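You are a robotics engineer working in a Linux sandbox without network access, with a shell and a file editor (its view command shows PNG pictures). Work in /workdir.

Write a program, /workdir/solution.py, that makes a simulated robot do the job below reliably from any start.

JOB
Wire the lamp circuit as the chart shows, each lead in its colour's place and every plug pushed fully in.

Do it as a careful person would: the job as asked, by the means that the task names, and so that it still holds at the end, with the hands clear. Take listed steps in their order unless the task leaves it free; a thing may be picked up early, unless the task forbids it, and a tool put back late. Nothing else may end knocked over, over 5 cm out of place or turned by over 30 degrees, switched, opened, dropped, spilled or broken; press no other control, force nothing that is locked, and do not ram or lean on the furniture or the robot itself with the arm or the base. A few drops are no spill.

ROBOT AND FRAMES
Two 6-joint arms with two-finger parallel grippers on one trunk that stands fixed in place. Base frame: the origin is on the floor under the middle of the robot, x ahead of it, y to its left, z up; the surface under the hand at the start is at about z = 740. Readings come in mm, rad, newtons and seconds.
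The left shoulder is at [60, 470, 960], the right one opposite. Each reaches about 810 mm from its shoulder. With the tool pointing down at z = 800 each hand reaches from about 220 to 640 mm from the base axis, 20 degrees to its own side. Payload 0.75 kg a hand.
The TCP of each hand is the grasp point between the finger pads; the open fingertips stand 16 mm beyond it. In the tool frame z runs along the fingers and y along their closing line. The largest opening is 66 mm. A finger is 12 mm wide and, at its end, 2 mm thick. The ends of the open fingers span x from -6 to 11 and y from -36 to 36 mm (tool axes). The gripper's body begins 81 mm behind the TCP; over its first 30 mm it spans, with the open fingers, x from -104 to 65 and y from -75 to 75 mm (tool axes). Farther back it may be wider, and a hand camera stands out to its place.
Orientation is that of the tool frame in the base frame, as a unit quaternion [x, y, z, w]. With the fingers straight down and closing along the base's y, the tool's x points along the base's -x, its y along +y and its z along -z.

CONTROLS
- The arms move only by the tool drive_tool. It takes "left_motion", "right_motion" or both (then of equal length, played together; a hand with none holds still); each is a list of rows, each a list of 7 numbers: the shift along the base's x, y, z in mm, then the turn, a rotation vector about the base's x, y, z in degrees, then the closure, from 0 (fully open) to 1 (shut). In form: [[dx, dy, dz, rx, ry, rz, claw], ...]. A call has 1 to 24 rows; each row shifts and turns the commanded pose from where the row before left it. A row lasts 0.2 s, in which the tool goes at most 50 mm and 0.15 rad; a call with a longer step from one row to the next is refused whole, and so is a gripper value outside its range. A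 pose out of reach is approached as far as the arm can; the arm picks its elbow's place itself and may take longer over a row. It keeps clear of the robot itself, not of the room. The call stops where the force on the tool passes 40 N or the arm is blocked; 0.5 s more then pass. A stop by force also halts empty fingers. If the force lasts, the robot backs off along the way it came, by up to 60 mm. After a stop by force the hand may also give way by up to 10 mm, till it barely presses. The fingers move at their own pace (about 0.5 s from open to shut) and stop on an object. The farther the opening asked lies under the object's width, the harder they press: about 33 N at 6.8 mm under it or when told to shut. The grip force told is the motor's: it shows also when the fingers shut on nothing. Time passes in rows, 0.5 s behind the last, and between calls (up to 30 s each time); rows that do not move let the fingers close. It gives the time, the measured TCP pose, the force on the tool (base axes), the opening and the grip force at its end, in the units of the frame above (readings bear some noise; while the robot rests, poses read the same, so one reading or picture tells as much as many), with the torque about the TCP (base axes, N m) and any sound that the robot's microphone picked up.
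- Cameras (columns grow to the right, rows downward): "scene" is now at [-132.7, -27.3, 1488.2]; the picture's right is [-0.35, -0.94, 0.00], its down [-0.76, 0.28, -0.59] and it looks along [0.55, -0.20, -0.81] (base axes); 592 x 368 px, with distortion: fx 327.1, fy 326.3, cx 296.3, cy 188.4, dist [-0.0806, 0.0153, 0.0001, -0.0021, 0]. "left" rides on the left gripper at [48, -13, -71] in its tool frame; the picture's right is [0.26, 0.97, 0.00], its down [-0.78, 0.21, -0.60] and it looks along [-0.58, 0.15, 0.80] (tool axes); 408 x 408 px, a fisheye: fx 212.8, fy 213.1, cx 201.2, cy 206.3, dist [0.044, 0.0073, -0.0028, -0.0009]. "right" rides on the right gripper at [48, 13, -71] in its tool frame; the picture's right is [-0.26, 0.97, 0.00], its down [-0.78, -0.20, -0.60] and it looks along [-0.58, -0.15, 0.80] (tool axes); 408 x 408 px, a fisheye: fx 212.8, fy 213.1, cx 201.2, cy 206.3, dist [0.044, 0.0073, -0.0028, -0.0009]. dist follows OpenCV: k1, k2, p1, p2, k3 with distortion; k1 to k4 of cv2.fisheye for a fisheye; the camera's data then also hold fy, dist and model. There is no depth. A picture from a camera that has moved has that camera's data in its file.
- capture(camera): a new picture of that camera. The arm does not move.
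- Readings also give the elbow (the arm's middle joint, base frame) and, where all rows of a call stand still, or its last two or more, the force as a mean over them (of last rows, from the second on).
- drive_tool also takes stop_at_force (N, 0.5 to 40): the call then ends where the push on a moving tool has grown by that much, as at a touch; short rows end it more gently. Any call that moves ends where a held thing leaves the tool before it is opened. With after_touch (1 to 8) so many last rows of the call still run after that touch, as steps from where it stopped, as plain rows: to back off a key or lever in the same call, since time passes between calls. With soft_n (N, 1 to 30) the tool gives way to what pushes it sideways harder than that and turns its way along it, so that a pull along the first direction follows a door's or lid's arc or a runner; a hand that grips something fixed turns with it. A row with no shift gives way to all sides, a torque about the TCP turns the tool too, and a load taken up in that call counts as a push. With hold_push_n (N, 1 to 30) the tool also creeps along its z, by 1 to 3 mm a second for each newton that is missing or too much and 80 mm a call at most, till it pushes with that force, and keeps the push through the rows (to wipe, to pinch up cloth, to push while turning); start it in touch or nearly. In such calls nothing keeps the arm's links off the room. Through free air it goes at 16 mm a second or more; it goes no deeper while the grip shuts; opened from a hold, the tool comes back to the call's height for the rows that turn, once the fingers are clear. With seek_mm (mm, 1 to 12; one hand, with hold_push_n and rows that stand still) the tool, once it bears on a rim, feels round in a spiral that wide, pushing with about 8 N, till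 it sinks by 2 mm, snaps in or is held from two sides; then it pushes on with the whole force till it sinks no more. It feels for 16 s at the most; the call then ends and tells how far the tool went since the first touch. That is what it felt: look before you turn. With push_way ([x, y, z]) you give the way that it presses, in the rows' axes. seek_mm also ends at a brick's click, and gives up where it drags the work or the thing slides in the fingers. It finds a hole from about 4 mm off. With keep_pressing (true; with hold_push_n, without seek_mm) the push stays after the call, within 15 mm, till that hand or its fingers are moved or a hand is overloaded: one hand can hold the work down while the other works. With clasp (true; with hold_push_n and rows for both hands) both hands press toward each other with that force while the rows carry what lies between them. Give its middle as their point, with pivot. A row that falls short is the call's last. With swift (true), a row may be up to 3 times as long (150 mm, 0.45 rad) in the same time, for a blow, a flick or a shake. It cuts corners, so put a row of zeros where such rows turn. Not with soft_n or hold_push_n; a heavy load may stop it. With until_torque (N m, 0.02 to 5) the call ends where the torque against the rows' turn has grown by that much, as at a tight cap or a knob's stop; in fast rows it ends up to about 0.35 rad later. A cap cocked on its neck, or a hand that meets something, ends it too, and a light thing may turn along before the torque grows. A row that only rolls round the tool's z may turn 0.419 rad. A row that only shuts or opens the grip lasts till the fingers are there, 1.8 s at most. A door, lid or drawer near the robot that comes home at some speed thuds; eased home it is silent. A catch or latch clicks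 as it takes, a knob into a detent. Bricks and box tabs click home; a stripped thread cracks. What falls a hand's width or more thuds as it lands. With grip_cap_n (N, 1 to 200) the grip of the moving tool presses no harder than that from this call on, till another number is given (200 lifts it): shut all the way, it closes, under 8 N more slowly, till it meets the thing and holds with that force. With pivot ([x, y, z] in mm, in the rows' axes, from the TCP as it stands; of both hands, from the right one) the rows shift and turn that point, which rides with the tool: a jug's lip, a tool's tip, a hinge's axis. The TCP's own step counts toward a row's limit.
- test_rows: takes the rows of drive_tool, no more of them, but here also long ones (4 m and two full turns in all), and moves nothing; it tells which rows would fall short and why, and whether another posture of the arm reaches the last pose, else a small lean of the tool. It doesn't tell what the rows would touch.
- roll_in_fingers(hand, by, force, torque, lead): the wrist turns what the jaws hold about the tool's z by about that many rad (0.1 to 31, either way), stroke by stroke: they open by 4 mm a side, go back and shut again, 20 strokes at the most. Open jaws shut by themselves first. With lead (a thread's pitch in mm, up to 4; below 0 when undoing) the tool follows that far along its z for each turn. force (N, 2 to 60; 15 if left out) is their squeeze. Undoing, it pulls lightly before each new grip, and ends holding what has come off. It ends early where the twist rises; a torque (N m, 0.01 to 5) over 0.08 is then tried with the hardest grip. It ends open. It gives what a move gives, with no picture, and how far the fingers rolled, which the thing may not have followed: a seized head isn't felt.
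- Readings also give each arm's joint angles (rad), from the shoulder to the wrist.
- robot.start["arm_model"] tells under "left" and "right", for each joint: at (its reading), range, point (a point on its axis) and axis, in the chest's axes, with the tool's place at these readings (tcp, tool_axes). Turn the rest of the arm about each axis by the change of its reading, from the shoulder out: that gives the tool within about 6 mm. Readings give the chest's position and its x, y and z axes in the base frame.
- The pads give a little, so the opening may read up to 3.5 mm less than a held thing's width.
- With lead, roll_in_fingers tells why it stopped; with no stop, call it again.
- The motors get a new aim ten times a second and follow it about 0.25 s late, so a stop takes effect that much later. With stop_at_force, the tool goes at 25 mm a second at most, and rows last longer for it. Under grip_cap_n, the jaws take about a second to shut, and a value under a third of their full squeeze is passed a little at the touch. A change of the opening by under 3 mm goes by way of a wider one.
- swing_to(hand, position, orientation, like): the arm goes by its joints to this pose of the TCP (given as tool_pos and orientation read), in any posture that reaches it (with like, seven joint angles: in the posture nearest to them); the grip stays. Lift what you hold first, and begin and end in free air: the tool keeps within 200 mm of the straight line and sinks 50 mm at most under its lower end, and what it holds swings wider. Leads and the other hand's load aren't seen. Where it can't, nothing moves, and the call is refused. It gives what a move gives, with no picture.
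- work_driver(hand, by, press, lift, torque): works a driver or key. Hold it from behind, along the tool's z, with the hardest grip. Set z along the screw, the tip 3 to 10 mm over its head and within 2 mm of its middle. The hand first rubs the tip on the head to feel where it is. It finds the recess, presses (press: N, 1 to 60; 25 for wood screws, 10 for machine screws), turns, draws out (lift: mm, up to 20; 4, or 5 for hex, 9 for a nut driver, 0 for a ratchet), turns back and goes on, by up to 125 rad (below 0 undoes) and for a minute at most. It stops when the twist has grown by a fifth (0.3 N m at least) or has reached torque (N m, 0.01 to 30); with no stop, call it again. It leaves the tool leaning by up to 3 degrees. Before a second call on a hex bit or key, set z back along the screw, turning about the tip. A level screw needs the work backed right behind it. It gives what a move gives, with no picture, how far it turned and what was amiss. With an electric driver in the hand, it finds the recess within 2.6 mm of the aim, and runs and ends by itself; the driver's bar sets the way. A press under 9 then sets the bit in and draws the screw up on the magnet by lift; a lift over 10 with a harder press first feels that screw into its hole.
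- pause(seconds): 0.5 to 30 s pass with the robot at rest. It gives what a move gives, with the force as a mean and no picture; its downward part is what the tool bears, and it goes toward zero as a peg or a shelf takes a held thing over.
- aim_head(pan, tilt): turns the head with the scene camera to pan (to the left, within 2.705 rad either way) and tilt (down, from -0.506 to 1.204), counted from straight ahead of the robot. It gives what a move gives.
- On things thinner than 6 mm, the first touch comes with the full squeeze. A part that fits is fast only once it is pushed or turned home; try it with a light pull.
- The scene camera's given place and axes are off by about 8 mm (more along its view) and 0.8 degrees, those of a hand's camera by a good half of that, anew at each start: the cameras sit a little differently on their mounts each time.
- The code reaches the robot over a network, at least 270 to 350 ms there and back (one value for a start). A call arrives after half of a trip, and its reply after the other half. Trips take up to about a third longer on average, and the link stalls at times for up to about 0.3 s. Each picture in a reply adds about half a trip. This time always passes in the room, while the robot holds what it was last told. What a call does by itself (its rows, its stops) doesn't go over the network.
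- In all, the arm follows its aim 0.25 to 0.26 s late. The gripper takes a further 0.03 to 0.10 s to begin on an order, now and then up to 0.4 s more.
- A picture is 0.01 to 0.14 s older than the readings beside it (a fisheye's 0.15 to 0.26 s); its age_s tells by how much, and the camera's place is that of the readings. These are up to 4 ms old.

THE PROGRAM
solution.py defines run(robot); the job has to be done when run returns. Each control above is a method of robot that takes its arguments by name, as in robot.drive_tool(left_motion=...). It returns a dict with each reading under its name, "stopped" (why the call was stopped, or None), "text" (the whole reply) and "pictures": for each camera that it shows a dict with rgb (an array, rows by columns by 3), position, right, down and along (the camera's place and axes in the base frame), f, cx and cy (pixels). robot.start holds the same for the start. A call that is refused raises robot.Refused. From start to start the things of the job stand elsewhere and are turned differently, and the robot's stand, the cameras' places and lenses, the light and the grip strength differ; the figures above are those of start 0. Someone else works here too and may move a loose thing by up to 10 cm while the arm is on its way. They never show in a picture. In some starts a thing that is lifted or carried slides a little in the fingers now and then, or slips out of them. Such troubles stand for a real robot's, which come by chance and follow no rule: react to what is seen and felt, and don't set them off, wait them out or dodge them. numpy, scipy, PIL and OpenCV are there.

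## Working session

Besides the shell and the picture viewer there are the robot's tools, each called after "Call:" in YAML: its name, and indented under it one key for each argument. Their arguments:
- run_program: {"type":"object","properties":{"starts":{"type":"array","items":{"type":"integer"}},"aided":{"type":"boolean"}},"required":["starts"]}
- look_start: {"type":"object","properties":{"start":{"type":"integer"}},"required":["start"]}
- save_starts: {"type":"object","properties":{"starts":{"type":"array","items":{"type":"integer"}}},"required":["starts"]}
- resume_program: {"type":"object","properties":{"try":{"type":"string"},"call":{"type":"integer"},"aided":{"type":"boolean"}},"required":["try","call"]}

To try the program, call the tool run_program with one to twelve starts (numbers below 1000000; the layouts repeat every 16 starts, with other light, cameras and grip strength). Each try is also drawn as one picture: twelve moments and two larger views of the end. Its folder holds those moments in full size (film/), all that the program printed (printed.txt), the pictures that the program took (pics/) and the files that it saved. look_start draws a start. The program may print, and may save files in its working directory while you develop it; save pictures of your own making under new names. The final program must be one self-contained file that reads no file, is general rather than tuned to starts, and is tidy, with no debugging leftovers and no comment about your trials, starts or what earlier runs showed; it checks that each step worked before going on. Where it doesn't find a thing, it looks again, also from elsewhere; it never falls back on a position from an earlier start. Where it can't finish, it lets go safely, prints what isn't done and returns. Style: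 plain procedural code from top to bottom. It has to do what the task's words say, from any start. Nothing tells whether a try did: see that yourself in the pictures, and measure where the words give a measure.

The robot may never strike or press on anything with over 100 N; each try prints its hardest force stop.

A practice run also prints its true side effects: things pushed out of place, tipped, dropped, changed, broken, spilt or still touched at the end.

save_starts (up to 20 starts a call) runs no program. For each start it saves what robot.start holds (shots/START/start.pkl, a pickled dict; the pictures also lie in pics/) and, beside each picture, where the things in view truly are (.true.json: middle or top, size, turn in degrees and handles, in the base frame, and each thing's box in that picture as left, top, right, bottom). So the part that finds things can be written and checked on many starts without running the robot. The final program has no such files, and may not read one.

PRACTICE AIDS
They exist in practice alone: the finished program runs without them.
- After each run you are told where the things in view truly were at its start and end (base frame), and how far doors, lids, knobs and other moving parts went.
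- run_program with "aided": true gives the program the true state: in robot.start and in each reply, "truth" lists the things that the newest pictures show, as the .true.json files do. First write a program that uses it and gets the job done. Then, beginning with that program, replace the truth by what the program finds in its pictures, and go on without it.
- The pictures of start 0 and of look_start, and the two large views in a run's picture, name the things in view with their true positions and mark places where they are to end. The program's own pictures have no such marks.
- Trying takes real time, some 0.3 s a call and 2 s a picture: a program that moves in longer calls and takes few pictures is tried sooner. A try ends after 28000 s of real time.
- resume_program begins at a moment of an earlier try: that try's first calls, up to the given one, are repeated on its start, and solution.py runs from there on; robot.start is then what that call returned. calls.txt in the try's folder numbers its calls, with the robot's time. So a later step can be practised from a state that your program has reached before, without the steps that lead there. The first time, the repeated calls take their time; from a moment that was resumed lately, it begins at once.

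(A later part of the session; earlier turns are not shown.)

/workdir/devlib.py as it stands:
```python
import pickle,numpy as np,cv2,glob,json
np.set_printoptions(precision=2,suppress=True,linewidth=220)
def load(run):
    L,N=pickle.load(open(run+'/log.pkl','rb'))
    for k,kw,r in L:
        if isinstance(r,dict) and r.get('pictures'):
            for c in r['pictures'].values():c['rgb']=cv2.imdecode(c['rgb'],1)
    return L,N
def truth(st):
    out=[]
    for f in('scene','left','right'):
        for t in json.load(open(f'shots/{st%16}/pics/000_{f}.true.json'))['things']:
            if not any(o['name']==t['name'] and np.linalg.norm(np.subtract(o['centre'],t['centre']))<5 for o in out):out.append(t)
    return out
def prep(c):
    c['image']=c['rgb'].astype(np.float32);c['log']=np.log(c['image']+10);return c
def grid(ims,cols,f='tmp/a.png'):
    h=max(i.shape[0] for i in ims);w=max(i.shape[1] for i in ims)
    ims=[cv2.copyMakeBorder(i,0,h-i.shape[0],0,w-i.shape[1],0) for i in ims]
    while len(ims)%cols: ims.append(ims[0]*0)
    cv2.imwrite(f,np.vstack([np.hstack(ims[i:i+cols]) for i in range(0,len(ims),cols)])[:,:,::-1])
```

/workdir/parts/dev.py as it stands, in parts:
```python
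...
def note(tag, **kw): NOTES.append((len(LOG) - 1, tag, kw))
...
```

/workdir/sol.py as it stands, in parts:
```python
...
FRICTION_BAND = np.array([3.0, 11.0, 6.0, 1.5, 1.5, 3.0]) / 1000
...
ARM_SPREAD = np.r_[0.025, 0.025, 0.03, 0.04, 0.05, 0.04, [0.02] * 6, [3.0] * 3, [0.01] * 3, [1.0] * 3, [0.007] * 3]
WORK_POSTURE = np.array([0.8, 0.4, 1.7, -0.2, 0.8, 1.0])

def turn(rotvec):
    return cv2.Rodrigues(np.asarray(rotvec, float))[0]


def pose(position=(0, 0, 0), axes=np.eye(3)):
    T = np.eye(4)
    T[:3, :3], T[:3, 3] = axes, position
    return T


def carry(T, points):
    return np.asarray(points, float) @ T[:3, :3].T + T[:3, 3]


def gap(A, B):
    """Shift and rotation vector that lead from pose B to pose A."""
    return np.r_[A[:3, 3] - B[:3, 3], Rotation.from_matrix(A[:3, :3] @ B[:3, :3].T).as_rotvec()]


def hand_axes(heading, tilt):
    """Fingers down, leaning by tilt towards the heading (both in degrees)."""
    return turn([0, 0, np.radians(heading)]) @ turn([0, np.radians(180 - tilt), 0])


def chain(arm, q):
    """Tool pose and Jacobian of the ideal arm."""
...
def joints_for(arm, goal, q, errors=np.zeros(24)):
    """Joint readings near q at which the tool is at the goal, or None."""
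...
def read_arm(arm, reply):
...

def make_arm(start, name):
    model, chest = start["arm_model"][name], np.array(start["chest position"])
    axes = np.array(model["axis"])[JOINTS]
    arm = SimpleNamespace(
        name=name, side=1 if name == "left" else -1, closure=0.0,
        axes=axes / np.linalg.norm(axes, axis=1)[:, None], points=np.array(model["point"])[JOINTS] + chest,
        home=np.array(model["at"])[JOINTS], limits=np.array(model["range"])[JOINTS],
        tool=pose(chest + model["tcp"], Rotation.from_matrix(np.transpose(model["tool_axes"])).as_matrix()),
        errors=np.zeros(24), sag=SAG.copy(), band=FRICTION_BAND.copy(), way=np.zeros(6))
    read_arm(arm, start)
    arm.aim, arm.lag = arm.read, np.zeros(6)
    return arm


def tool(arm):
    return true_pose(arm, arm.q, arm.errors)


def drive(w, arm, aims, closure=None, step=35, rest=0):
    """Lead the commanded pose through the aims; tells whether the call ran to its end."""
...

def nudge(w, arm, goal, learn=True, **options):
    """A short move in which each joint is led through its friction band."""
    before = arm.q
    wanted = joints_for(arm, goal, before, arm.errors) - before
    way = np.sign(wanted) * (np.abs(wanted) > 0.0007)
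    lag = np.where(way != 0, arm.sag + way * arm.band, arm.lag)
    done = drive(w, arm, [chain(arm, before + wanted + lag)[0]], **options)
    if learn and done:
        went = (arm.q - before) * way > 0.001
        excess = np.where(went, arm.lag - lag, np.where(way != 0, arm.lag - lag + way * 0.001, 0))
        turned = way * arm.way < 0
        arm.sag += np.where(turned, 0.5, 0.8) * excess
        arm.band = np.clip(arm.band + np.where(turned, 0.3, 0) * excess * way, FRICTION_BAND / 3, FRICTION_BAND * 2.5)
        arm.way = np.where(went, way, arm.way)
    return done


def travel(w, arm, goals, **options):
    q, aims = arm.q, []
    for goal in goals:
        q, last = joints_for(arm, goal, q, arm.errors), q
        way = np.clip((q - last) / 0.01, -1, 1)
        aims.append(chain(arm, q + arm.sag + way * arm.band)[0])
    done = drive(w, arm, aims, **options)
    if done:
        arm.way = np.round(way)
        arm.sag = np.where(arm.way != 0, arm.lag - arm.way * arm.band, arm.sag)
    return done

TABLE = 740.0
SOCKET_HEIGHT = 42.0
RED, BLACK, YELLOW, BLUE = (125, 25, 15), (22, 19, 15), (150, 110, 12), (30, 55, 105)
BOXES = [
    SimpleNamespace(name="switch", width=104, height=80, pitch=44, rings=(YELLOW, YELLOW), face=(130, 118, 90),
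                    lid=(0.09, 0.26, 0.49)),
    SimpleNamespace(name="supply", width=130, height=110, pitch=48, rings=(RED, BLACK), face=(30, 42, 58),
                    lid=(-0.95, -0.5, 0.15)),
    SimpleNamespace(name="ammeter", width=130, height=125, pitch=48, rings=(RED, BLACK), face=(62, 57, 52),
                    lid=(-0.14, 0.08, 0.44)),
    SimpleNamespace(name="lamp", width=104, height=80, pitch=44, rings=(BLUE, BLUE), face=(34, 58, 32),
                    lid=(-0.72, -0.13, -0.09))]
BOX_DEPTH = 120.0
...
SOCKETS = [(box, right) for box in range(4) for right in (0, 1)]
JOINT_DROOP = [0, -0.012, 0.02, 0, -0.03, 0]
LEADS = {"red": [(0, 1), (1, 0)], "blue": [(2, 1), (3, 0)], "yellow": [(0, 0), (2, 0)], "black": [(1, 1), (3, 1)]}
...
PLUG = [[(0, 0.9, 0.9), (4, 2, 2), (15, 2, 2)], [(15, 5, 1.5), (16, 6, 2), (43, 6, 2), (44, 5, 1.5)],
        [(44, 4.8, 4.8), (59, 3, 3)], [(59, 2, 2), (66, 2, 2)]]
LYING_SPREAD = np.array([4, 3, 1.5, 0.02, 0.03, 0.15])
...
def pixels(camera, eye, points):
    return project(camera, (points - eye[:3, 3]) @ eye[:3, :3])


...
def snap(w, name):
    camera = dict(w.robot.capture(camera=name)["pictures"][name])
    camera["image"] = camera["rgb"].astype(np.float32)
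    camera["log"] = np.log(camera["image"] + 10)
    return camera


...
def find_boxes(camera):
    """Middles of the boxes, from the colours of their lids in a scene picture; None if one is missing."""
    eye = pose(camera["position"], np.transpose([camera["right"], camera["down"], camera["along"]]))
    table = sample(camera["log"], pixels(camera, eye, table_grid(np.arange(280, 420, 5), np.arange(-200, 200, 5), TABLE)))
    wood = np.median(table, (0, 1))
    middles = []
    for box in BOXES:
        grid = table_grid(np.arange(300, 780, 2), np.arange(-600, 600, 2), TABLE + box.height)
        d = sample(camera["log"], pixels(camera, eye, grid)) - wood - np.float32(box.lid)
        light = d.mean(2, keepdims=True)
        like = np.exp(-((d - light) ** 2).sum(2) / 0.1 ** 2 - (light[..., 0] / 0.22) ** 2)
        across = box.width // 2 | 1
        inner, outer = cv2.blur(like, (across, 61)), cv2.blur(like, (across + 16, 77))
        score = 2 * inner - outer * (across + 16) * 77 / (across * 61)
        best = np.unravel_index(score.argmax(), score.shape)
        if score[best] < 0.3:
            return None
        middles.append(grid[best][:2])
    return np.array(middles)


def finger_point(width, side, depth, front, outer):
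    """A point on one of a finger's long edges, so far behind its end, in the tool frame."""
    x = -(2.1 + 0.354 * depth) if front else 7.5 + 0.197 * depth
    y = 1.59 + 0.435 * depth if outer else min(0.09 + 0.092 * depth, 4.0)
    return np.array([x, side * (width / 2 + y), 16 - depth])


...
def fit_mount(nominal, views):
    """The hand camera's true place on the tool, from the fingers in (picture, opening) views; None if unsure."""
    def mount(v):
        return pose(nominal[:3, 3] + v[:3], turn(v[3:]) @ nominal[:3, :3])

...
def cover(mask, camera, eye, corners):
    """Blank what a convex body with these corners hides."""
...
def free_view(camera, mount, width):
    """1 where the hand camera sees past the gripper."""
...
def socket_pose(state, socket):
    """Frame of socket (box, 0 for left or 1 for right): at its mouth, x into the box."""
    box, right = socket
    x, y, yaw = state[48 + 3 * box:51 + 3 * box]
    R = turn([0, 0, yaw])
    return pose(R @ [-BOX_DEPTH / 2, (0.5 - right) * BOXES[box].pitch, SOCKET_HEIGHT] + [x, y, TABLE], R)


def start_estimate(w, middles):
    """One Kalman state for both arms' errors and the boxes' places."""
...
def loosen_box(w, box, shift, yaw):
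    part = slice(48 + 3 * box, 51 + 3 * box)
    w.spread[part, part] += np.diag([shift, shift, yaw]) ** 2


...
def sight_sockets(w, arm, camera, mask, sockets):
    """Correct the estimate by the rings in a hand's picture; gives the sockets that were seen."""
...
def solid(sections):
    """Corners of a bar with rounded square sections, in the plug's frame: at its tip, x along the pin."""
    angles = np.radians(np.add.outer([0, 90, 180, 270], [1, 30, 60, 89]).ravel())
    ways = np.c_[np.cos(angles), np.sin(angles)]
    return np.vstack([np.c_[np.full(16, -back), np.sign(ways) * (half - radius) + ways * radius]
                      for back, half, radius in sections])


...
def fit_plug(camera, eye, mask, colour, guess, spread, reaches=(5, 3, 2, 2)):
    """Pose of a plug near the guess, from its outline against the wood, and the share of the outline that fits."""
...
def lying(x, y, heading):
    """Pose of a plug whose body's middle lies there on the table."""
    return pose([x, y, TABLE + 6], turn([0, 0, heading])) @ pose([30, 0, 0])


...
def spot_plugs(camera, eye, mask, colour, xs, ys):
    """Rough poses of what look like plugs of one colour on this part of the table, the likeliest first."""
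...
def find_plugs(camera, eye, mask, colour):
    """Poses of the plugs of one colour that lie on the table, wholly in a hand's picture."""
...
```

View /workdir/tmp/a.png

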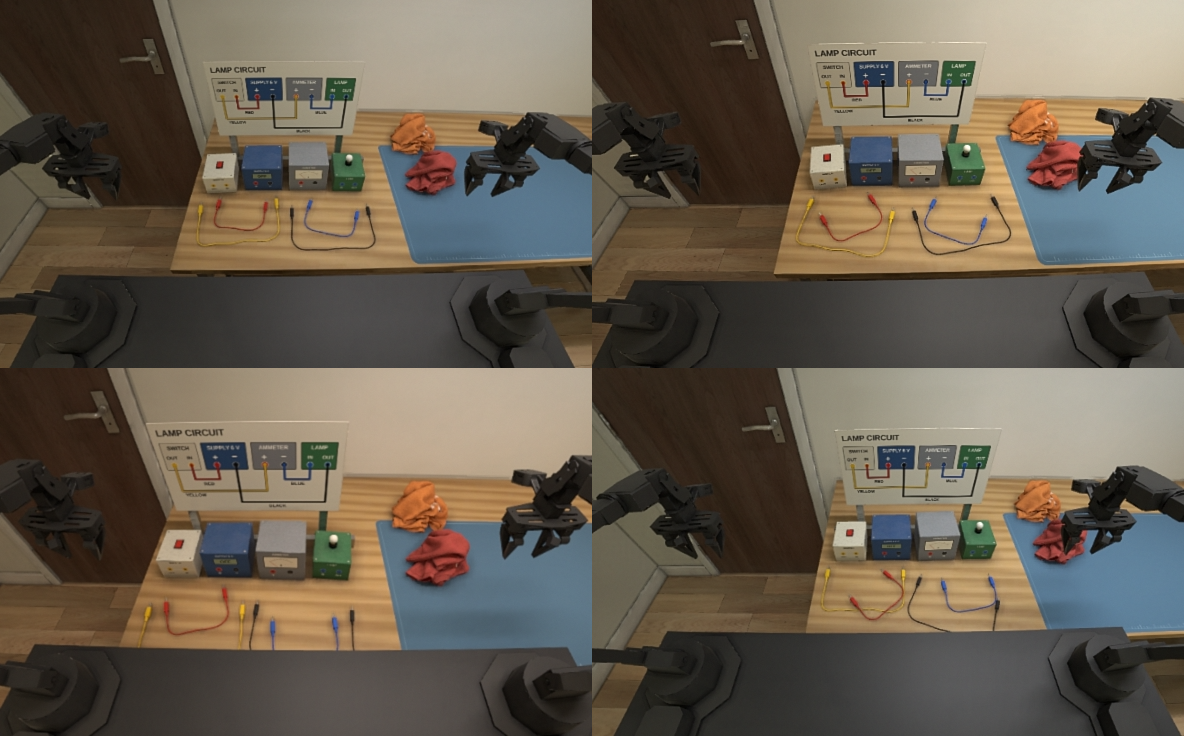

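```bash
cd /workdir; python3 - <<'E'
s=open('parts/a_core.py').read()
a=s.index('def nudge');b=s.index('def travel')
s=s[:a]+s[b:]
s=s.replace('''    arm.aim, arm.lag = arm.read, np.zeros(6)
''','''    arm.aim, arm.lag = arm.read, np.zeros(6)
    arm.mount = np.linalg.inv(arm.read) @ given_eye(start["pictures"][name])
''').replace('''def make_arm(''','''def given_eye(camera):
    axes = np.transpose([camera["right"], camera["down"], camera["along"]])
    return pose(camera["position"], Rotation.from_matrix(axes).as_matrix())


def make_arm(''').replace("band=FRICTION_BAND.copy(), way=np.zeros(6))","held=None, parked=False)")
a=s.index('def travel')
s=s[:a]+'''def travel(w, arm, goals, **options):
    """Go through the goals, allowing for the joints' sag and friction."""
    q, aims = arm.q, []
    for goal in goals:
        q, last = joints_for(arm, goal, q, arm.errors), q
        if q is None:
            return False
        way = np.clip((q - last) / 0.01, -1, 1)
        aims.append(chain(arm, q + arm.sag + way * FRICTION_BAND)[0])
    arm.parked = False
    done = drive(w, arm, aims, **options)
    if done:
        arm.sag = np.where(np.abs(way) > 0.5, arm.lag - way * FRICTION_BAND, arm.sag)
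    return done


def shifted(T, shift):
    return pose(shift) @ T


def advance(w, arm, shift, **options):
    """A short step without a turn, for the last stretch of an approach."""
    return drive(w, arm, [shifted(arm.aim, arm.read[:3, :3] @ tool(arm)[:3, :3].T @ shift)], **options)
'''
s=s.replace("WORK_POSTURE = ","STIFFNESS = np.array([70, 200, 220, 50, 100, 12]) * 1000.0\nWORK_POSTURE = ")
open('parts/a_core.py','w').write(s)
s=open('parts/b_see.py').read()
s=s.replace('''    eye = pose(camera["position"], np.transpose([camera["right"], camera["down"], camera["along"]]))
''','''    eye = given_eye(camera)
''')
open('parts/b_see.py','w').write(s)
E
cat >> parts/a0_const.py <<'E'
HELD_SPREAD = np.array([2.5, 0.4, 2.0, 0.02, 0.06, 0.015])
OPENING = 26.0
# Ways to hold a plug: the hand's tilt, and how far the pin's tip stands ahead of the TCP.
GRIPS = [(20, 34), (15, 37), (25, 33), (10, 41), (30, 33), (20, 39)]
UP = np.array([0.0, 0.0, 1.0])
E
cat > parts/e_plan.py <<'E'


def box_pose(w, box):
    x, y, yaw = w.state[48 + 3 * box:51 + 3 * box]
    return pose([x, y, TABLE], turn([0, 0, yaw]))


def box_corners(box, margin):
    return np.array([[x * (BOX_DEPTH / 2 + margin), y * (BOXES[box].width / 2 + margin), z]
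                     for x in (-1, 1) for y in (-1, 1) for z in (0, BOXES[box].height)])


def clearance(w, goal, width):
    """Least distance of the gripper at this pose from the boxes and from the robot's deck."""
    fingers = [finger_point(width, side, depth, front, True)
               for side in (1, -1) for depth in range(0, 96, 12) for front in (True, False)]
    body = [[x, y, -81] for x in (-104, -50, 0, 65) for y in (-75, -25, 25, 75)]
    points = carry(goal, fingers + body)
    least = np.maximum(points[:, 0] - DECK[0], points[:, 2] - DECK[1]).min()
    for box in range(4):
        beyond = np.abs(carry(np.linalg.inv(box_pose(w, box)), points)) - box_corners(box, 0)[-1]
        least = min(least, beyond.max(1).min())
    return least


def strain(w, arm, goal, width=OPENING):
    """How awkward a tool pose is for an arm: over 100 where it is out of the question."""
    room = clearance(w, goal, width)
    q = joints_for(arm, goal, WORK_POSTURE, arm.errors) if room > 3 else None
    if q is None or q[2] < 0.55 or q[4] < 0.15 or np.any(np.abs(q - arm.limits.T) < 0.15):
        return 1000.0
    return (max(0, 1.1 - q[2]) / 0.3) ** 2 + (max(0, 0.5 - q[4]) / 0.15) ** 2 + (max(0, 10 - room) / 4) ** 2


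def grip_pose(tilt, ahead):
    """Tool pose in the frame of a lying plug, with the fingertips on the table on both sides of it."""
    lean = np.radians(tilt)
    return pose([-ahead, 0, 16 * np.cos(lean) + 7.5 * np.sin(lean) - 6], hand_axes(0, tilt))


def best_roll(w, arm, socket, grip):
    """Strain and turn about the pin with which an arm best pushes a plug, held so, into a socket."""
    frame, options = socket_pose(w.state, socket), []
    for degrees in (0, 10, 20, 30):
        roll = pose(axes=turn([-arm.side * np.radians(degrees), 0, 0]))
        options.append(((degrees / 15) ** 2 + strain(w, arm, frame @ pose([15, 0, 0]) @ roll @ grip), degrees, roll))
    return min(options)[::2]


def pin_hidden(arm, grip):
    """How far (mm) the line from the camera to the pin's tip passes inside the nearer finger."""
    eye, tip = arm.mount[:3, 3], np.linalg.inv(grip)[:3, 3]
    x, _, z = tip + (eye - tip) * min(1, 9 / max(abs(eye[1]), 1))
    return max(0, x - finger_point(12, 1, 16 - z, True, False)[0]) if abs(eye[1]) > 9 else 0


def plan_grip(w, plug, socket):
    """Cost, arm and grip with which to take a lying plug to its socket."""
    options = []
    for arm in w.arms:
        for rank, (tilt, ahead) in enumerate(GRIPS):
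            grip = grip_pose(tilt, ahead)
            cost = 0.2 * rank + 0.3 * pin_hidden(arm, grip) + strain(w, arm, plug @ grip)
            if cost < 100:
                cost += best_roll(w, arm, socket, grip)[0]
            options.append((cost, arm, grip))
    return min(options, key=lambda option: option[0])
E
echo 'DECK = (185, 840)' >> parts/a0_const.py
cat parts/a_core.py parts/a0_const.py parts/b_see.py parts/c_ring.py parts/d_plug.py parts/e_plan.py > sol.py
cat > an13.py <<'E'
from devlib import *
from sol import *
import time
NM=('switch box','battery supply','ammeter','lamp box');t0=time.time()
for st in range(16):
    S=pickle.load(open(f'shots/{st}/start.pkl','rb'));T=truth(st)
    tb=np.array([([t['centre'][:2]+[np.radians(t['yaw']+90)] for t in T if t['name']==n]+[[np.nan]*3])[0] for n in NM])
    base=np.nanmean(tb-np.c_[np.zeros(4),[142,0,-155,-297],np.zeros(4)],0);tb=np.where(np.isnan(tb),base+np.c_[np.zeros(4),[142,0,-155,-297],np.zeros(4)],tb)
    w=SimpleNamespace(arms=[make_arm(S,n) for n in('left','right')]);start_estimate(w,tb[:,:2]);w.state[48:]=tb.ravel();out=[]
    for col,socks in LEADS.items():
        P=sorted([t for t in T if col in t['name'] and 'plug' in t['name']],key=lambda t:-t['centre'][1])
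        if len(P)!=2:out.append('?');continue
        for t,s in zip(P,socks):
            c,arm,g=plan_grip(w,lying(*t['centre'][:2],np.radians(t['yaw']+90)),s)
            r=best_roll(w,arm,s,g)[1]
            out.append('%s%d/%d r%d c%.1f'%(arm.name[0],round(np.degrees(np.arcsin(g[0,2]))),-g[0,3],round(abs(np.degrees(np.arcsin(r[2,1])))),c))
    print(st,tb[1,:2],' | '.join(out))
print(time.time()-t0)
E
python3 an13.py
```

```text
0 [493.  55.] l15/37 r10 c14.7 | l15/37 r0 c14.1 | r25/33 r0 c13.6 | r15/37 r0 c12.8 | l10/41 r0 c14.1 | r20/34 r0 c12.9 | r25/33 r10 c14.0 | r10/41 r0 c13.2
1 [550. 155.] l10/41 r0 c15.3 | l15/37 r0 c15.0 | l25/33 r10 c16.4 | r15/37 r10 c18.0 | l10/41 r0 c15.8 | l20/34 r0 c15.2 | l25/33 r0 c15.7 | r15/37 r0 c17.6
2 [600. 105.] l15/37 r0 c15.5 | l20/34 r0 c15.6 | r25/33 r0 c18.2 | r15/37 r0 c17.5 | l10/41 r0 c15.5 | l30/33 r20 c19.1 | l20/34 r0 c15.9 | r15/37 r0 c17.5
3 [500.   5.] l15/37 r0 c15.4 | l15/37 r0 c15.4 | r25/33 r0 c17.6 | r10/41 r10 c18.2 | l15/37 r0 c15.4 | r25/33 r0 c17.6 | r25/33 r0 c17.6 | r10/41 r0 c18.5
4 [548.  53.] l10/41 r0 c15.1 | l15/37 r0 c15.1 | r15/37 r0 c16.1 | r10/41 r10 c16.5 | l10/41 r0 c15.1 | r20/34 r0 c16.2 | l20/34 r0 c15.3 | r10/41 r0 c16.6
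5 [550. 155.] l10/41 r0 c15.2 | l15/37 r0 c15.2 | r20/34 r0 c16.9 | r15/37 r0 c16.5 | l10/41 r0 c15.4 | l25/33 r0 c16.0 | l15/37 r0 c15.2 | r15/37 r0 c16.5
6 [600.  55.] l15/37 r0 c14.4 | r10/41 r0 c1014.0 | r25/33 r0 c14.9 | r10/41 r0 c14.0 | l10/41 r0 c14.3 | r20/34 r0 c14.6 | r30/33 r20 c18.6 | r10/41 r0 c14.0
7 [500.   5.] l15/37 r0 c15.2 | r20/34 r10 c15.0 | r10/41 r10 c15.8 | r10/41 r10 c16.9 | l10/41 r0 c15.2 | r25/33 r0 c15.2 | r20/34 r0 c14.6 | r10/41 r0 c15.3
8 [600. 155.] l10/41 r10 c14.7 | l15/37 r0 c14.2 | r25/33 r10 c16.4 | r10/41 r10 c15.1 | l10/41 r0 c14.3 | l25/33 r10 c15.5 | l15/37 r0 c14.2 | r10/41 r0 c14.6
9 [500. 205.] l10/41 r0 c15.2 | l15/37 r0 c14.0 | l10/41 r0 c17.0 | r10/41 r10 c14.5 | l10/41 r0 c17.9 | l15/37 r0 c14.1 | l15/37 r0 c14.0 | r10/41 r0 c14.0
10 [600.  55.] l10/41 r0 c14.3 | l25/33 r0 c15.2 | r25/33 r0 c13.5 | r10/41 r0 c12.4 | l10/41 r0 c14.3 | r25/33 r0 c13.5 | r10/41 r0 c1012.4 | r10/41 r0 c12.4
11 [490. 161.] l10/41 r10 c16.3 | l15/37 r0 c15.0 | l20/34 r10 c16.2 | r20/34 r0 c17.3 | l10/41 r0 c17.1 | l15/37 r0 c15.1 | l25/33 r0 c15.8 | r15/37 r0 c17.1
12 [550. 205.] l10/41 r0 c14.5 | l15/37 r0 c13.7 | l20/34 r0 c14.2 | r20/34 r0 c12.3 | l10/41 r0 c14.7 | l15/37 r0 c13.8 | l25/33 r0 c14.6 | r10/41 r0 c11.9
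13 [500.  55.] l10/41 r0 c14.1 | r10/41 r20 c1013.0 | r20/34 r0 c13.6 | r20/39 r0 c15.9 | l10/41 r0 c14.3 | r15/37 r0 c13.2 | r25/33 r10 c14.5 | r10/41 r0 c13.3
14 [550.   5.] l15/37 r0 c15.0 | r30/33 r10 c18.4 | r15/37 r0 c16.1 | r10/41 r10 c16.9 | l10/41 r0 c15.0 | r25/33 r0 c16.7 | r20/34 r0 c16.6 | r10/41 r0 c16.7
15 [500.   5.] l15/37 r0 c15.6 | l10/41 r0 c16.1 | r25/33 r0 c17.5 | r10/41 r0 c17.8 | l10/41 r0 c15.6 | r20/34 r0 c16.9 | r20/34 r0 c16.9 | r25/33 r0 c19.2
74.05392861366272
```

```bash
cd /workdir; python3 - <<'E'
s=open('parts/e_plan.py').read()
a=s.index('def pin_hidden');b=s.index('def plan_grip')
s=s[:a]+'''def pin_hidden(arm, grip):
    """How far (mm) the line from the camera to the pin's far side cuts into the nearer finger."""
    cut = 0
    for x, y, z in np.linspace(np.linalg.inv(grip)[:3, 3], arm.mount[:3, 3], 40):
        front, rear = [finger_point(12, 1, 16 - z, edge, False) for edge in (True, False)]
        if front[0] < x < rear[0]:
            cut = max(cut, abs(y) + 1.5 - rear[1])
    return cut


'''+s[b:]
s=s.replace("0.3 * pin_hidden","1.0 * pin_hidden")
open('parts/e_plan.py','w').write(s)
E
cat parts/a_core.py parts/a0_const.py parts/b_see.py parts/c_ring.py parts/d_plug.py parts/e_plan.py > sol.py
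sed -i 's/for st in range(16)/for st in (6,10,13)/' an13.py; cat >> an13.py <<'E'
for off in(10,13,16,20):
    w.arms[0].mount[1,3]=-off;print(off,[round(pin_hidden(w.arms[0],grip_pose(*g)),1) for g in GRIPS])
E
sed -i "s/^            r=best_roll/            if c>100:print(t['centre'],t['yaw']+90,[[(np.round(q[[2,4]],2).tolist() if (q:=joints_for(a,lying(*t['centre'][:2],np.radians(t['yaw']+90))@grip_pose(*gg),WORK_POSTURE,a.errors)) is not None else 0) for gg in GRIPS] for a in w.arms])\n&/" an13.py; python3 an13.py
```

```text
[487.0, 56.0, 746.0] 29.0 [[[0.78, 1.23], [0.76, 1.25], [0.81, 1.22], [0.72, 1.28], [0.83, 1.21], [0.79, 1.23]], [0, 0, [0.5, 1.01], 0, [0.71, 0.83], 0]]
6 [600.  55.] l20/34 r0 c0.0 | l20/34 r0 c1000.0 | r25/33 r0 c0.4 | r20/34 r0 c0.0 | l15/37 r0 c0.2 | r20/34 r0 c0.3 | r30/33 r20 c4.0 | r15/37 r0 c0.6
[467.0, -69.0, 746.0] -4.0 [[0, 0, 0, 0, 0, 0], [[1.21, 0.88], [1.16, 0.95], [1.27, 0.82], [1.1, 1.02], [1.32, 0.78], [1.23, 0.87]]]
10 [600.  55.] l20/34 r0 c0.0 | l25/33 r0 c0.5 | r25/33 r0 c0.4 | r20/34 r0 c0.0 | l20/34 r0 c0.0 | r25/33 r0 c0.5 | l20/34 r10 c1000.0 | r15/37 r0 c0.5
[298.0, 38.0, 746.0] -27.0 [[[1.71, 0.56], [1.66, 0.64], [1.77, 0.5], [1.61, 0.73], [1.82, 0.46], [1.73, 0.55]], [[0.89, 1.29], [0.91, 1.26], [0.86, 1.33], [0.92, 1.24], [0.82, 1.38], [0.88, 1.3]]]
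13 [500.  55.] l15/37 r0 c0.6 | l20/34 r0 c1000.0 | r20/34 r0 c0.3 | r30/33 r0 c3.0 | l15/37 r0 c0.7 | r20/34 r0 c0.0 | l25/33 r0 c0.5 | r15/37 r0 c0.8
12.794867038726807
10 [0, 0, 0, 0, 0, 0]
13 [0, 0, 0, 0, 0, 0]
16 [np.float64(0.9), np.float64(1.3), np.float64(0.5), np.float64(1.8), np.float64(0.1), np.float64(1.3)]
20 [np.float64(3.3), np.float64(3.8), np.float64(2.8), np.float64(4.3), np.float64(2.3), np.float64(3.8)]
```

```bash
cd /workdir; sed -i "s/^            r=best_roll/            if c>100:print(tb.tolist(),[[(round(clearance(w,lying(*t['centre'][:2],np.radians(t['yaw']+90))@grip_pose(*gg),26)),round(clearance(w,socket_pose(w.state,s)@pose([15,0,0])@grip_pose(*gg),26))) for gg in GRIPS]])\n&/" an13.py; python3 an13.py | grep '^\[\['; python3 -c "
from devlib import *
print([(t['name'],t['centre'],t['yaw']) for t in truth(6) if 'plug' not in t['name']])"
```

```text
[[593.0, 194.0, 0.10471975511965978], [600.0, 55.0, 0.0], [591.0, -94.0, 0.0], [594.6666666666666, -241.0, 0.03490658503988659]] [[(3, 12), (-1, 10), (10, 9), (-4, 9), (17, 8), (8, 17)]]
[[597.0, 201.0, -0.03490658503988659], [600.0, 55.0, 0.0], [585.0, -93.0, 0.0], [600.0, -242.0, 0.0]] [[(4, 8), (-2, 8), (10, 8), (-10, 8), (15, 8), (4, 8)]]
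[[486.0, 192.0, -0.03490658503988659], [500.0, 55.0, 0.0], [500.0, -100.0, 0.0], [500.0, -242.0, 0.0]] [[(-4, 12), (-2, 10), (-7, 9), (0, 9), (-10, 8), (-8, 17)]]Traceback (most recent call last):
  File "<string>", line 3, in <module>
    print([(t['name'],t['centre'],t['yaw']) for t in truth(6) if 'plug' not in t['name']])
                                  ~^^^^^^^
KeyError: 'yaw'
```

```bash
cd /workdir; cat > t1.py <<'E'
from devlib import *
from sol import *
ims=[]
for st in(2,6):
    L,N=load(f'runs/012_start{st}');i=[i for i,(k,kw,r) in enumerate(L) if k=='capture'][0];c=L[i][2]['pictures']['scene'];eye=given_eye(c)
    for h in('left','right'):
        a=make_arm(L[0][2],h);read_arm(a,L[i-1][2]);a.errors[:6]=JOINT_DROOP;T=tool(a)
        u=pixels(c,eye,carry(T,[0,0,-90]));M=np.float32([[4,0,300-4*u[0]],[0,4,300-4*u[1]]]);im=cv2.warpAffine((np.sqrt(c['rgb']/255)*255).astype(np.uint8),M,(600,600),flags=cv2.INTER_CUBIC)
        B=pixels(c,eye,carry(T,[[-104,-75,-81],[65,-75,-81],[65,75,-81],[-104,75,-81],[0,33,16],[0,-33,16]]))*4+M[:,2]
        cv2.polylines(im,[B[:4].astype(np.int32)],True,(255,0,0));[cv2.circle(im,tuple(b.astype(int)),3,(0,255,0)) for b in B[4:]];ims.append(im)
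grid(ims[:2],2)
E
python3 t1.py
```

```text
(no output)
```

View /workdir/tmp/a.png

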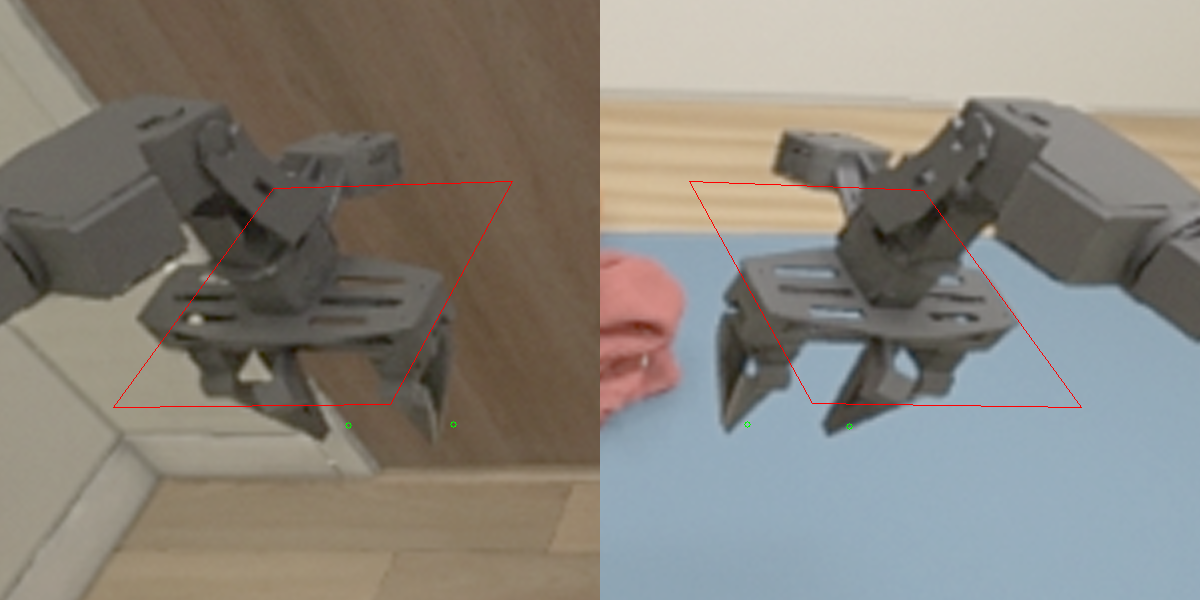

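```bash
cd /workdir; python3 - <<'E'
s=open('parts/e_plan.py').read()
s=s.replace('''    body = [[x, y, -81] for x in (-104, -50, 0, 65) for y in (-75, -25, 25, 75)]
''','''    body = [[x, side * y, z] for side in (1, -1)
            for x, y, z in ((-104, 30, -81), (-70, 30, -81), (-40, 75, -81), (40, 75, -81), (70, 30, -90))]
''')
open('parts/e_plan.py','w').write(s)
E
cat parts/a_core.py parts/a0_const.py parts/b_see.py parts/c_ring.py parts/d_plug.py parts/e_plan.py > sol.py
sed -i "s/^            r=best_roll/            if c>100:print([joints_for(w.arms[0],socket_pose(w.state,s)@pose([15,0,0])@grip_pose(*gg),WORK_POSTURE,w.arms[0].errors) for gg in GRIPS])\n&/" an13.py; python3 an13.py | head -12
```

```text
[487.0, 56.0, 746.0] 29.0 [[[0.78, 1.23], [0.76, 1.25], [0.81, 1.22], [0.72, 1.28], [0.83, 1.21], [0.79, 1.23]], [0, 0, [0.5, 1.01], 0, [0.71, 0.83], 0]]
[[593.0, 194.0, 0.10471975511965978], [600.0, 55.0, 0.0], [591.0, -94.0, 0.0], [594.6666666666666, -241.0, 0.03490658503988659]] [[(9, 12), (4, 10), (16, 9), (0, 9), (15, 8), (13, 17)]]
[array([ 0.78,  0.94,  1.  , -0.3 ,  0.99,  0.93]), array([ 0.77,  0.97,  0.92, -0.21,  1.09,  0.85]), array([ 0.8 ,  0.91,  1.09, -0.41,  0.9 ,  1.03]), array([ 0.75,  1.01,  0.82, -0.13,  1.2 ,  0.79]), array([ 0.82,  0.88,  1.17, -0.54,  0.82,  1.15]), array([ 0.79,  0.92,  1.03, -0.3 ,  0.98,  0.94])]
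6 [600.  55.] l20/34 r0 c0.0 | l20/34 r0 c1000.0 | r25/33 r0 c0.4 | r20/34 r0 c0.0 | l15/37 r0 c0.2 | r20/34 r0 c0.3 | r30/33 r20 c3.3 | r15/37 r0 c0.6
10 [600.  55.] l20/34 r0 c0.0 | l20/34 r0 c0.3 | r25/33 r0 c0.4 | r20/34 r0 c0.0 | l20/34 r0 c0.0 | r25/33 r0 c0.5 | r30/33 r20 c4.8 | r15/37 r0 c0.5
13 [500.  55.] l15/37 r0 c0.6 | l20/34 r0 c0.0 | r20/34 r0 c0.0 | r15/37 r0 c1.0 | l15/37 r0 c0.7 | r20/34 r0 c0.0 | l25/33 r0 c0.5 | r15/37 r0 c0.8
14.776057243347168
10 [0, 0, 0, 0, 0, 0]
13 [0, 0, 0, 0, 0, 0]
16 [np.float64(0.9), np.float64(1.3), np.float64(0.5), np.float64(1.8), np.float64(0.1), np.float64(1.3)]
20 [np.float64(3.3), np.float64(3.8), np.float64(2.8), np.float64(4.3), np.float64(2.3), np.float64(3.8)]
```

```bash
cd /workdir; python3 - <<'E'
s=open('parts/e_plan.py').read()
s=s.replace("np.any(np.abs(q - arm.limits.T) < 0.15)","np.any(q < arm.limits[:, 0] + 0.06) or np.any(q > arm.limits[:, 1] - 0.06)")
s=s.replace("    return (max(0, 1.1 - q[2]) / 0.3) ** 2 + (max(0, 0.5 - q[4]) / 0.15) ** 2 + (max(0, 10 - room) / 4) ** 2",
"    return (np.maximum([(q[1] - 1.0) / 0.1, (1.1 - q[2]) / 0.3, (0.5 - q[4]) / 0.15, (10 - room) / 4], 0) ** 2).sum()")
open('parts/e_plan.py','w').write(s)
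E
cat > parts/f_act.py <<'E'


def closure_for(width):
    return 1 - width / 66


def raised(T, z):
    return shifted(T, UP * max(0, z - T[2, 3]))


def cross_to(w, arm, goal, **options):
    """Go to a pose by a way that stays over the plugs and clear of the boxes."""
    here = tool(arm)
    for z in (825, 860, 900):
        ends = raised(here, z), raised(goal, z)
        d = gap(ends[1], ends[0])
        way = [pose(ends[0][:3, 3] + d[:3] * t, turn(d[3:] * t) @ ends[0][:3, :3]) for t in np.linspace(0, 1, 5)]
        if min(clearance(w, T, 66) for T in way[1:-1]) > 20:
            break
    return travel(w, arm, way + [goal], **options)


def park(w, arm):
    if not arm.parked:
        arm.parked = cross_to(w, arm, pose([300, 450 * arm.side, 1000], hand_axes(0, 0)))


def take_turn(w, arm):
    for other in w.arms:
        if other is not arm:
            park(w, other)


def look(w, arm):
    """A picture of a hand's camera, which also corrects the estimate; with its place and its free part."""
    camera = snap(w, arm.name)
    mask = free_view(camera, arm.mount, arm.width)
    free = mask.copy()
    if arm.held is not None:
        for sections in PLUG:
            cover(free, camera, arm.mount, carry(arm.held, solid(sections)[::2]))
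        free = cv2.erode(free, np.ones((5, 5), np.uint8))
    seen = sight_sockets(w, arm, camera, free, [socket for socket in SOCKETS if socket not in w.seated])
    eye = tool(arm) @ arm.mount
    note('look', arm=arm.name, eye=eye, mount=arm.mount, tool=tool(arm), state=w.state.copy(), seen=seen, held=arm.held, width=arm.width)  # DEV
    return SimpleNamespace(camera=camera, eye=eye, mask=mask, seen=seen)


def bare_table(w, camera, eye, mask):
    """The mask without the boxes and the plugs that are in them."""
    mask = mask.copy()
    for box in range(4):
        cover(mask, camera, eye, carry(box_pose(w, box), box_corners(box, 5)))
    for socket in w.seated:
        cover(mask, camera, eye, carry(socket_pose(w.state, socket), solid([(0, 9, 4), (45, 9, 4)])[::2]))
    return mask


def view_point(w, arm, point, distance, wishes, width):
    """Bring a point into view between the fingers, at the first (heading, tilt) that suits the arm."""
    ray = np.array([0, 0, 16]) - arm.mount[:3, 3]
    spot = arm.mount[:3, 3] + ray * distance / np.linalg.norm(ray)
    goals = [pose(point, hand_axes(*wish)) @ pose(-spot) for wish in wishes]
    costs = [rank + strain(w, arm, goal, width) + 1000 * (clearance(w, goal, width) < 25) for rank, goal in enumerate(goals)]
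    if min(costs) > 100:
        return None
    cross_to(w, arm, goals[np.argmin(costs)], closure=closure_for(width), rest=1)
    return look(w, arm)


def overview(w):
    """A picture of the table from the head, with the arms out of the way, and the boxes' middles in it."""
    for arm in w.arms:
        park(w, arm)
    for pan, tilt in ((0, 0.85), (0.2, 0.95), (-0.2, 0.75)):
        w.robot.aim_head(pan=pan, tilt=tilt)
        camera = snap(w, "scene")
        middles = find_boxes(camera)
        if middles is not None:
            return camera, middles
    return None


def note_plugs(w, camera, middles):
    """Remember roughly where the loose plugs lie in an overview."""
    boxes = w.state[48:].reshape(4, 3)
    eye = shifted(given_eye(camera), np.r_[np.median(boxes[:, :2] - middles, 0), 0])
    mask = bare_table(w, camera, eye, np.ones(camera["image"].shape[:2], np.float32))
    area = (235, boxes[:, 0].mean()), (boxes[3, 1] - 220, boxes[0, 1] + 150)
    w.spots = {colour: [plug for plug, score in spot_plugs(camera, eye, mask, colour, *area)] for colour in LEADS}


def learn_mount(w, arm):
    for x, y in ((310, 170), (300, 60), (320, 280)):
        cross_to(w, arm, pose([x, y * arm.side, 810], hand_axes(0, 0)), closure=0, rest=1)
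        views = [(snap(w, arm.name), arm.width)]
        drive(w, arm, [], closure=closure_for(OPENING), rest=3)
        mount = fit_mount(arm.mount, views + [(snap(w, arm.name), arm.width)])
        if mount is not None:
            arm.mount = mount
            return True
    return False


def learn_arm(w, arm):
    """Look at the sockets from several postures, till the arm's errors are known."""
    inward = -arm.side
    red, outer, across = ((1, 0), (0, 0), (2, 0)) if arm.side > 0 else ((2, 0), (3, 1), (1, 1))
    for distance in (230, 200, 260):
        wishes = [(inward * heading, tilt) for heading, tilt in ((0, 25), (20, 25), (0, 10), (35, 30))]
        view = view_point(w, arm, socket_pose(w.state, red)[:3, 3], distance, wishes, 66)
        if view and red in view.seen:
            break
    else:
        return False
    for socket, distance, heading, tilt in ((red, 160, 25, 15), (outer, 220, -20, 10), (outer, 160, 10, 28), (across, 200, 20, 30)):
        wishes = [(inward * heading, tilt), (inward * heading, 15), (inward * 15, 20), (inward * 35, 30)]
        view_point(w, arm, socket_pose(w.state, socket)[:3, 3], distance, wishes, 66)
    return True


def middle(plug):
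    return carry(plug, [-30, 0, 0])


def level(plug):
    return lying(*middle(plug)[:2], np.arctan2(plug[1, 0], plug[0, 0]))


def nearest_plug(w, view, colour, expected):
    plugs = find_plugs(view.camera, view.eye, bare_table(w, view.camera, view.eye, view.mask), colour)
    return min(plugs, key=lambda plug: np.linalg.norm(middle(plug) - middle(expected)), default=None)


def pick(w, arm, colour, plug, grip):
    """Take a lying plug, looking at it on the way down; tells whether the hand holds it."""
    for _ in range(3):
        hover = shifted(level(plug) @ grip, level(plug)[:3, :3] @ [-22, 0, 42])
        way = travel if np.linalg.norm(gap(hover, tool(arm))[:3]) < 40 else None
        if way:
            travel(w, arm, [shifted(hover, [-15, 0, 10]), hover], closure=closure_for(OPENING), rest=1)
        else:
            cross_to(w, arm, hover, closure=closure_for(OPENING), rest=1)
        plug, expected = nearest_plug(w, look(w, arm), colour, plug), plug
        note('hover', plug=plug)  # DEV
        if plug is None or strain(w, arm, level(plug) @ grip) > 100:
            return False
        off = gap(level(plug) @ pose([-30, 0, 0]), level(expected) @ pose([-30, 0, 0]))
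        if np.linalg.norm(off[:2]) < 14 and abs(off[5]) < 0.12:
            break
    else:
        return False
    for back, up in ((12, 25), (6, 14), (0, 0)):
        goal = shifted(level(plug) @ grip, level(plug)[:3, :3] @ [-back, 0, up])
        advance(w, arm, goal[:3, 3] - tool(arm)[:3, 3] - UP * 2 * (up == 0), step=12)
        note('down', e=np.linalg.inv(level(plug))[:3, :3] @ gap(tool(arm), goal)[:3], rot=gap(tool(arm), goal)[3:], f=arm.force)  # DEV
        if up < 20:
            view = look(w, arm)
            plug, share = fit_plug(view.camera, view.eye, view.mask, colour, level(plug), LYING_SPREAD)
            note('fit', plug=plug, share=share, colour=colour)  # DEV
            if share < 0.4:
                return False
    arm.held = centred(np.linalg.inv(tool(arm)) @ plug)
    drive(w, arm, [], closure=1, rest=4)
    note('shut', width=arm.width, held=arm.held)  # DEV
    return 9 < arm.width < 13


def centred(held):
    """A plug's pose in the tool frame once the fingers have shut on it."""
    pitch = np.arctan2(held[2, 0], -held[0, 0])
    return pose(middle(held) * [1, 0, 1], turn([0, np.pi + pitch, 0])) @ pose([30, 0, 0])


def tip(arm):
    return (tool(arm) @ arm.held)[:3, 3]


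def mouth_pose(w, arm, socket, roll):
    """Tool pose with the pin at the socket's mouth, and the line of sight to it then."""
    goal = socket_pose(w.state, socket) @ roll @ np.linalg.inv(arm.held)
    sight = goal[:3, :3] @ (arm.held[:3, 3] - arm.mount[:3, 3])
    return goal, sight / (sight @ socket_pose(w.state, socket)[:3, 0])


def on_approach(sight, before):
    """Shift from the mouth to the way in, so far before it: in line of sight at last, and lower before that."""
    shift = -sight * before
    shift[2] = min(shift[2], 2 + 0.15 * before, 9)
    return shift


def line_up(w, arm, colour, socket, roll):
    """Bring the pin to the socket's mouth; tells whether it got there."""
    goal, sight = mouth_pose(w, arm, socket, roll)
    stage = shifted(goal, on_approach(sight, 70) + UP * 8)
    if np.linalg.norm(gap(stage, tool(arm))[:3]) < 90 and tool(arm)[2, 3] > 780:
        travel(w, arm, [stage], rest=1)
    else:
        cross_to(w, arm, stage, rest=1)
    view = look(w, arm)
    held, share = fit_plug(view.camera, arm.mount, view.mask, colour, arm.held, HELD_SPREAD)
    note('held', held=held, before=arm.held, share=share, colour=colour)  # DEV
    if share < 0.4:
        return False
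    arm.held = held
    for before in (45, 26, 14, 7, 3, 0.5):
        goal, sight = mouth_pose(w, arm, socket, roll)
        target = socket_pose(w.state, socket)[:3, 3] + on_approach(sight, before)
        advance(w, arm, target - tip(arm), step=10)
        note('run', before=before, e=tip(arm) - target, f=arm.force, rot=gap(tool(arm), goal)[3:])  # DEV
        if before in (26, 14, 7, 0.5):
            look(w, arm)
    return True


def push_home(w, arm, socket):
    """Push the lined-up plug along its axis; tells whether the pin went in."""
    frame, start, free, rest = socket_pose(w.state, socket), tool(arm), arm.lag.copy(), arm.force
    axis, origin, drift = frame[:3, 0], tip(arm), np.zeros(3)
    lead = (origin - frame[:3, 3]) @ axis
    start, origin = shifted(start, -axis * lead), origin - axis * lead
    depth, felt = lead, 0.0
    base = gap(arm.aim, chain(arm, arm.q + free)[0])
    for step in range(12):
        goal = shifted(start, axis * (depth + 4) - drift)
        q = joints_for(arm, goal, arm.q, arm.errors)
        force = axis * min(felt + (2 if step else 0), 24)
        wrench = np.r_[force, np.cross(start[:3, :3] @ arm.held[:3, 3], force)]
        drive(w, arm, [chain(arm, q + free + chain(arm, q)[1].T @ wrench / STIFFNESS)[0]], step=6)
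        moved = tip(arm) - origin
        gained, depth, felt = moved @ axis - depth, moved @ axis, max(0, (rest - arm.force) @ axis)
        drift += 0.5 * (moved - axis * depth)
        note('push', depth=depth, felt=felt, side=moved - axis * depth, f=arm.force - rest)  # DEV
        if felt > 7 and depth < 4.5:
            return False
        if felt > 21 and gained < 1.5:
            break
    look(w, arm)  # DEV
    drive(w, arm, [chain(arm, arm.q + free)[0]], step=12)
    return True


def let_go(w, arm):
    drive(w, arm, [], closure=closure_for(OPENING), rest=3)
    arm.held = None
    travel(w, arm, [shifted(tool(arm), [-15, 0, 45])], rest=1)


def wire_end(w, colour, socket, spot):
    cost, arm, grip = plan_grip(w, spot, socket)
    take_turn(w, arm)
    heading = np.degrees(np.arctan2(spot[1, 0], spot[0, 0]))
    view = view_point(w, arm, middle(spot) + [45, 0, 0], 190, [(heading, 5), (0, 5), (-25 * arm.side, 15), (0, 25)], OPENING)
    plug = view and nearest_plug(w, view, colour, spot)
    if plug is None:
        return "not found"
    cost, arm, grip = plan_grip(w, level(plug), socket)
    note('plan', colour=colour, socket=socket, arm=arm.name, grip=grip, cost=cost, plug=plug)  # DEV
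    take_turn(w, arm)
    if cost > 100:
        return "no plan"
    if not pick(w, arm, colour, plug, grip):
        let_go(w, arm)
        return "no grip"
    roll = best_roll(w, arm, socket, np.linalg.inv(arm.held))[1]
    for attempt in range(4):
        if not line_up(w, arm, colour, socket, roll):
            break
        done = push_home(w, arm, socket)
        for box in range(4):
            loosen_box(w, box, *((6, 0.05) if box == socket[0] and done else (0.7, 0.005)))
        if done:
            w.seated[socket] = colour
            let_go(w, arm)
            look(w, arm)
            return "in %d" % attempt
        drive(w, arm, [shifted(arm.aim, -socket_pose(w.state, socket)[:3, 0] * 30)])
    let_go(w, arm)
    return "missed"


def run(robot):
    w = SimpleNamespace(robot=robot, arms=[make_arm(robot.start, name) for name in ("left", "right")], seated={})
    for arm in w.arms:
        arm.parked = travel(w, arm, [pose([300, 450 * arm.side, 1000], hand_axes(0, 0))])
    scene = overview(w)
    start_estimate(w, scene[1])
    for arm in w.arms[::-1]:
        take_turn(w, arm)
        if not (learn_mount(w, arm) and learn_arm(w, arm)):
            print("Not done: the %s hand could not be calibrated." % arm.name)
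            return
    note_plugs(w, *scene)
    for colour, sockets in LEADS.items():
        spots = sorted(w.spots[colour][:2], key=lambda spot: -spot[1, 3])
        for socket, spot in zip(sockets, spots):
            print(colour, wire_end(w, colour, socket, spot), end="; ")
    overview(w)
E
cat > build.sh <<'E'
#!/bin/bash
cd /workdir
cat parts/a_core.py parts/a0_const.py parts/b_see.py parts/c_ring.py parts/d_plug.py parts/e_plan.py parts/f_act.py $(ls parts/g_*.py 2>/dev/null) > tmp/all.py
grep -v '# DEV$' tmp/all.py > sol.py
cat tmp/all.py parts/dev.py > solution.py
python3 -m py_compile solution.py sol.py
E
chmod +x build.sh; ./build.sh
```

```text
(no output)
```

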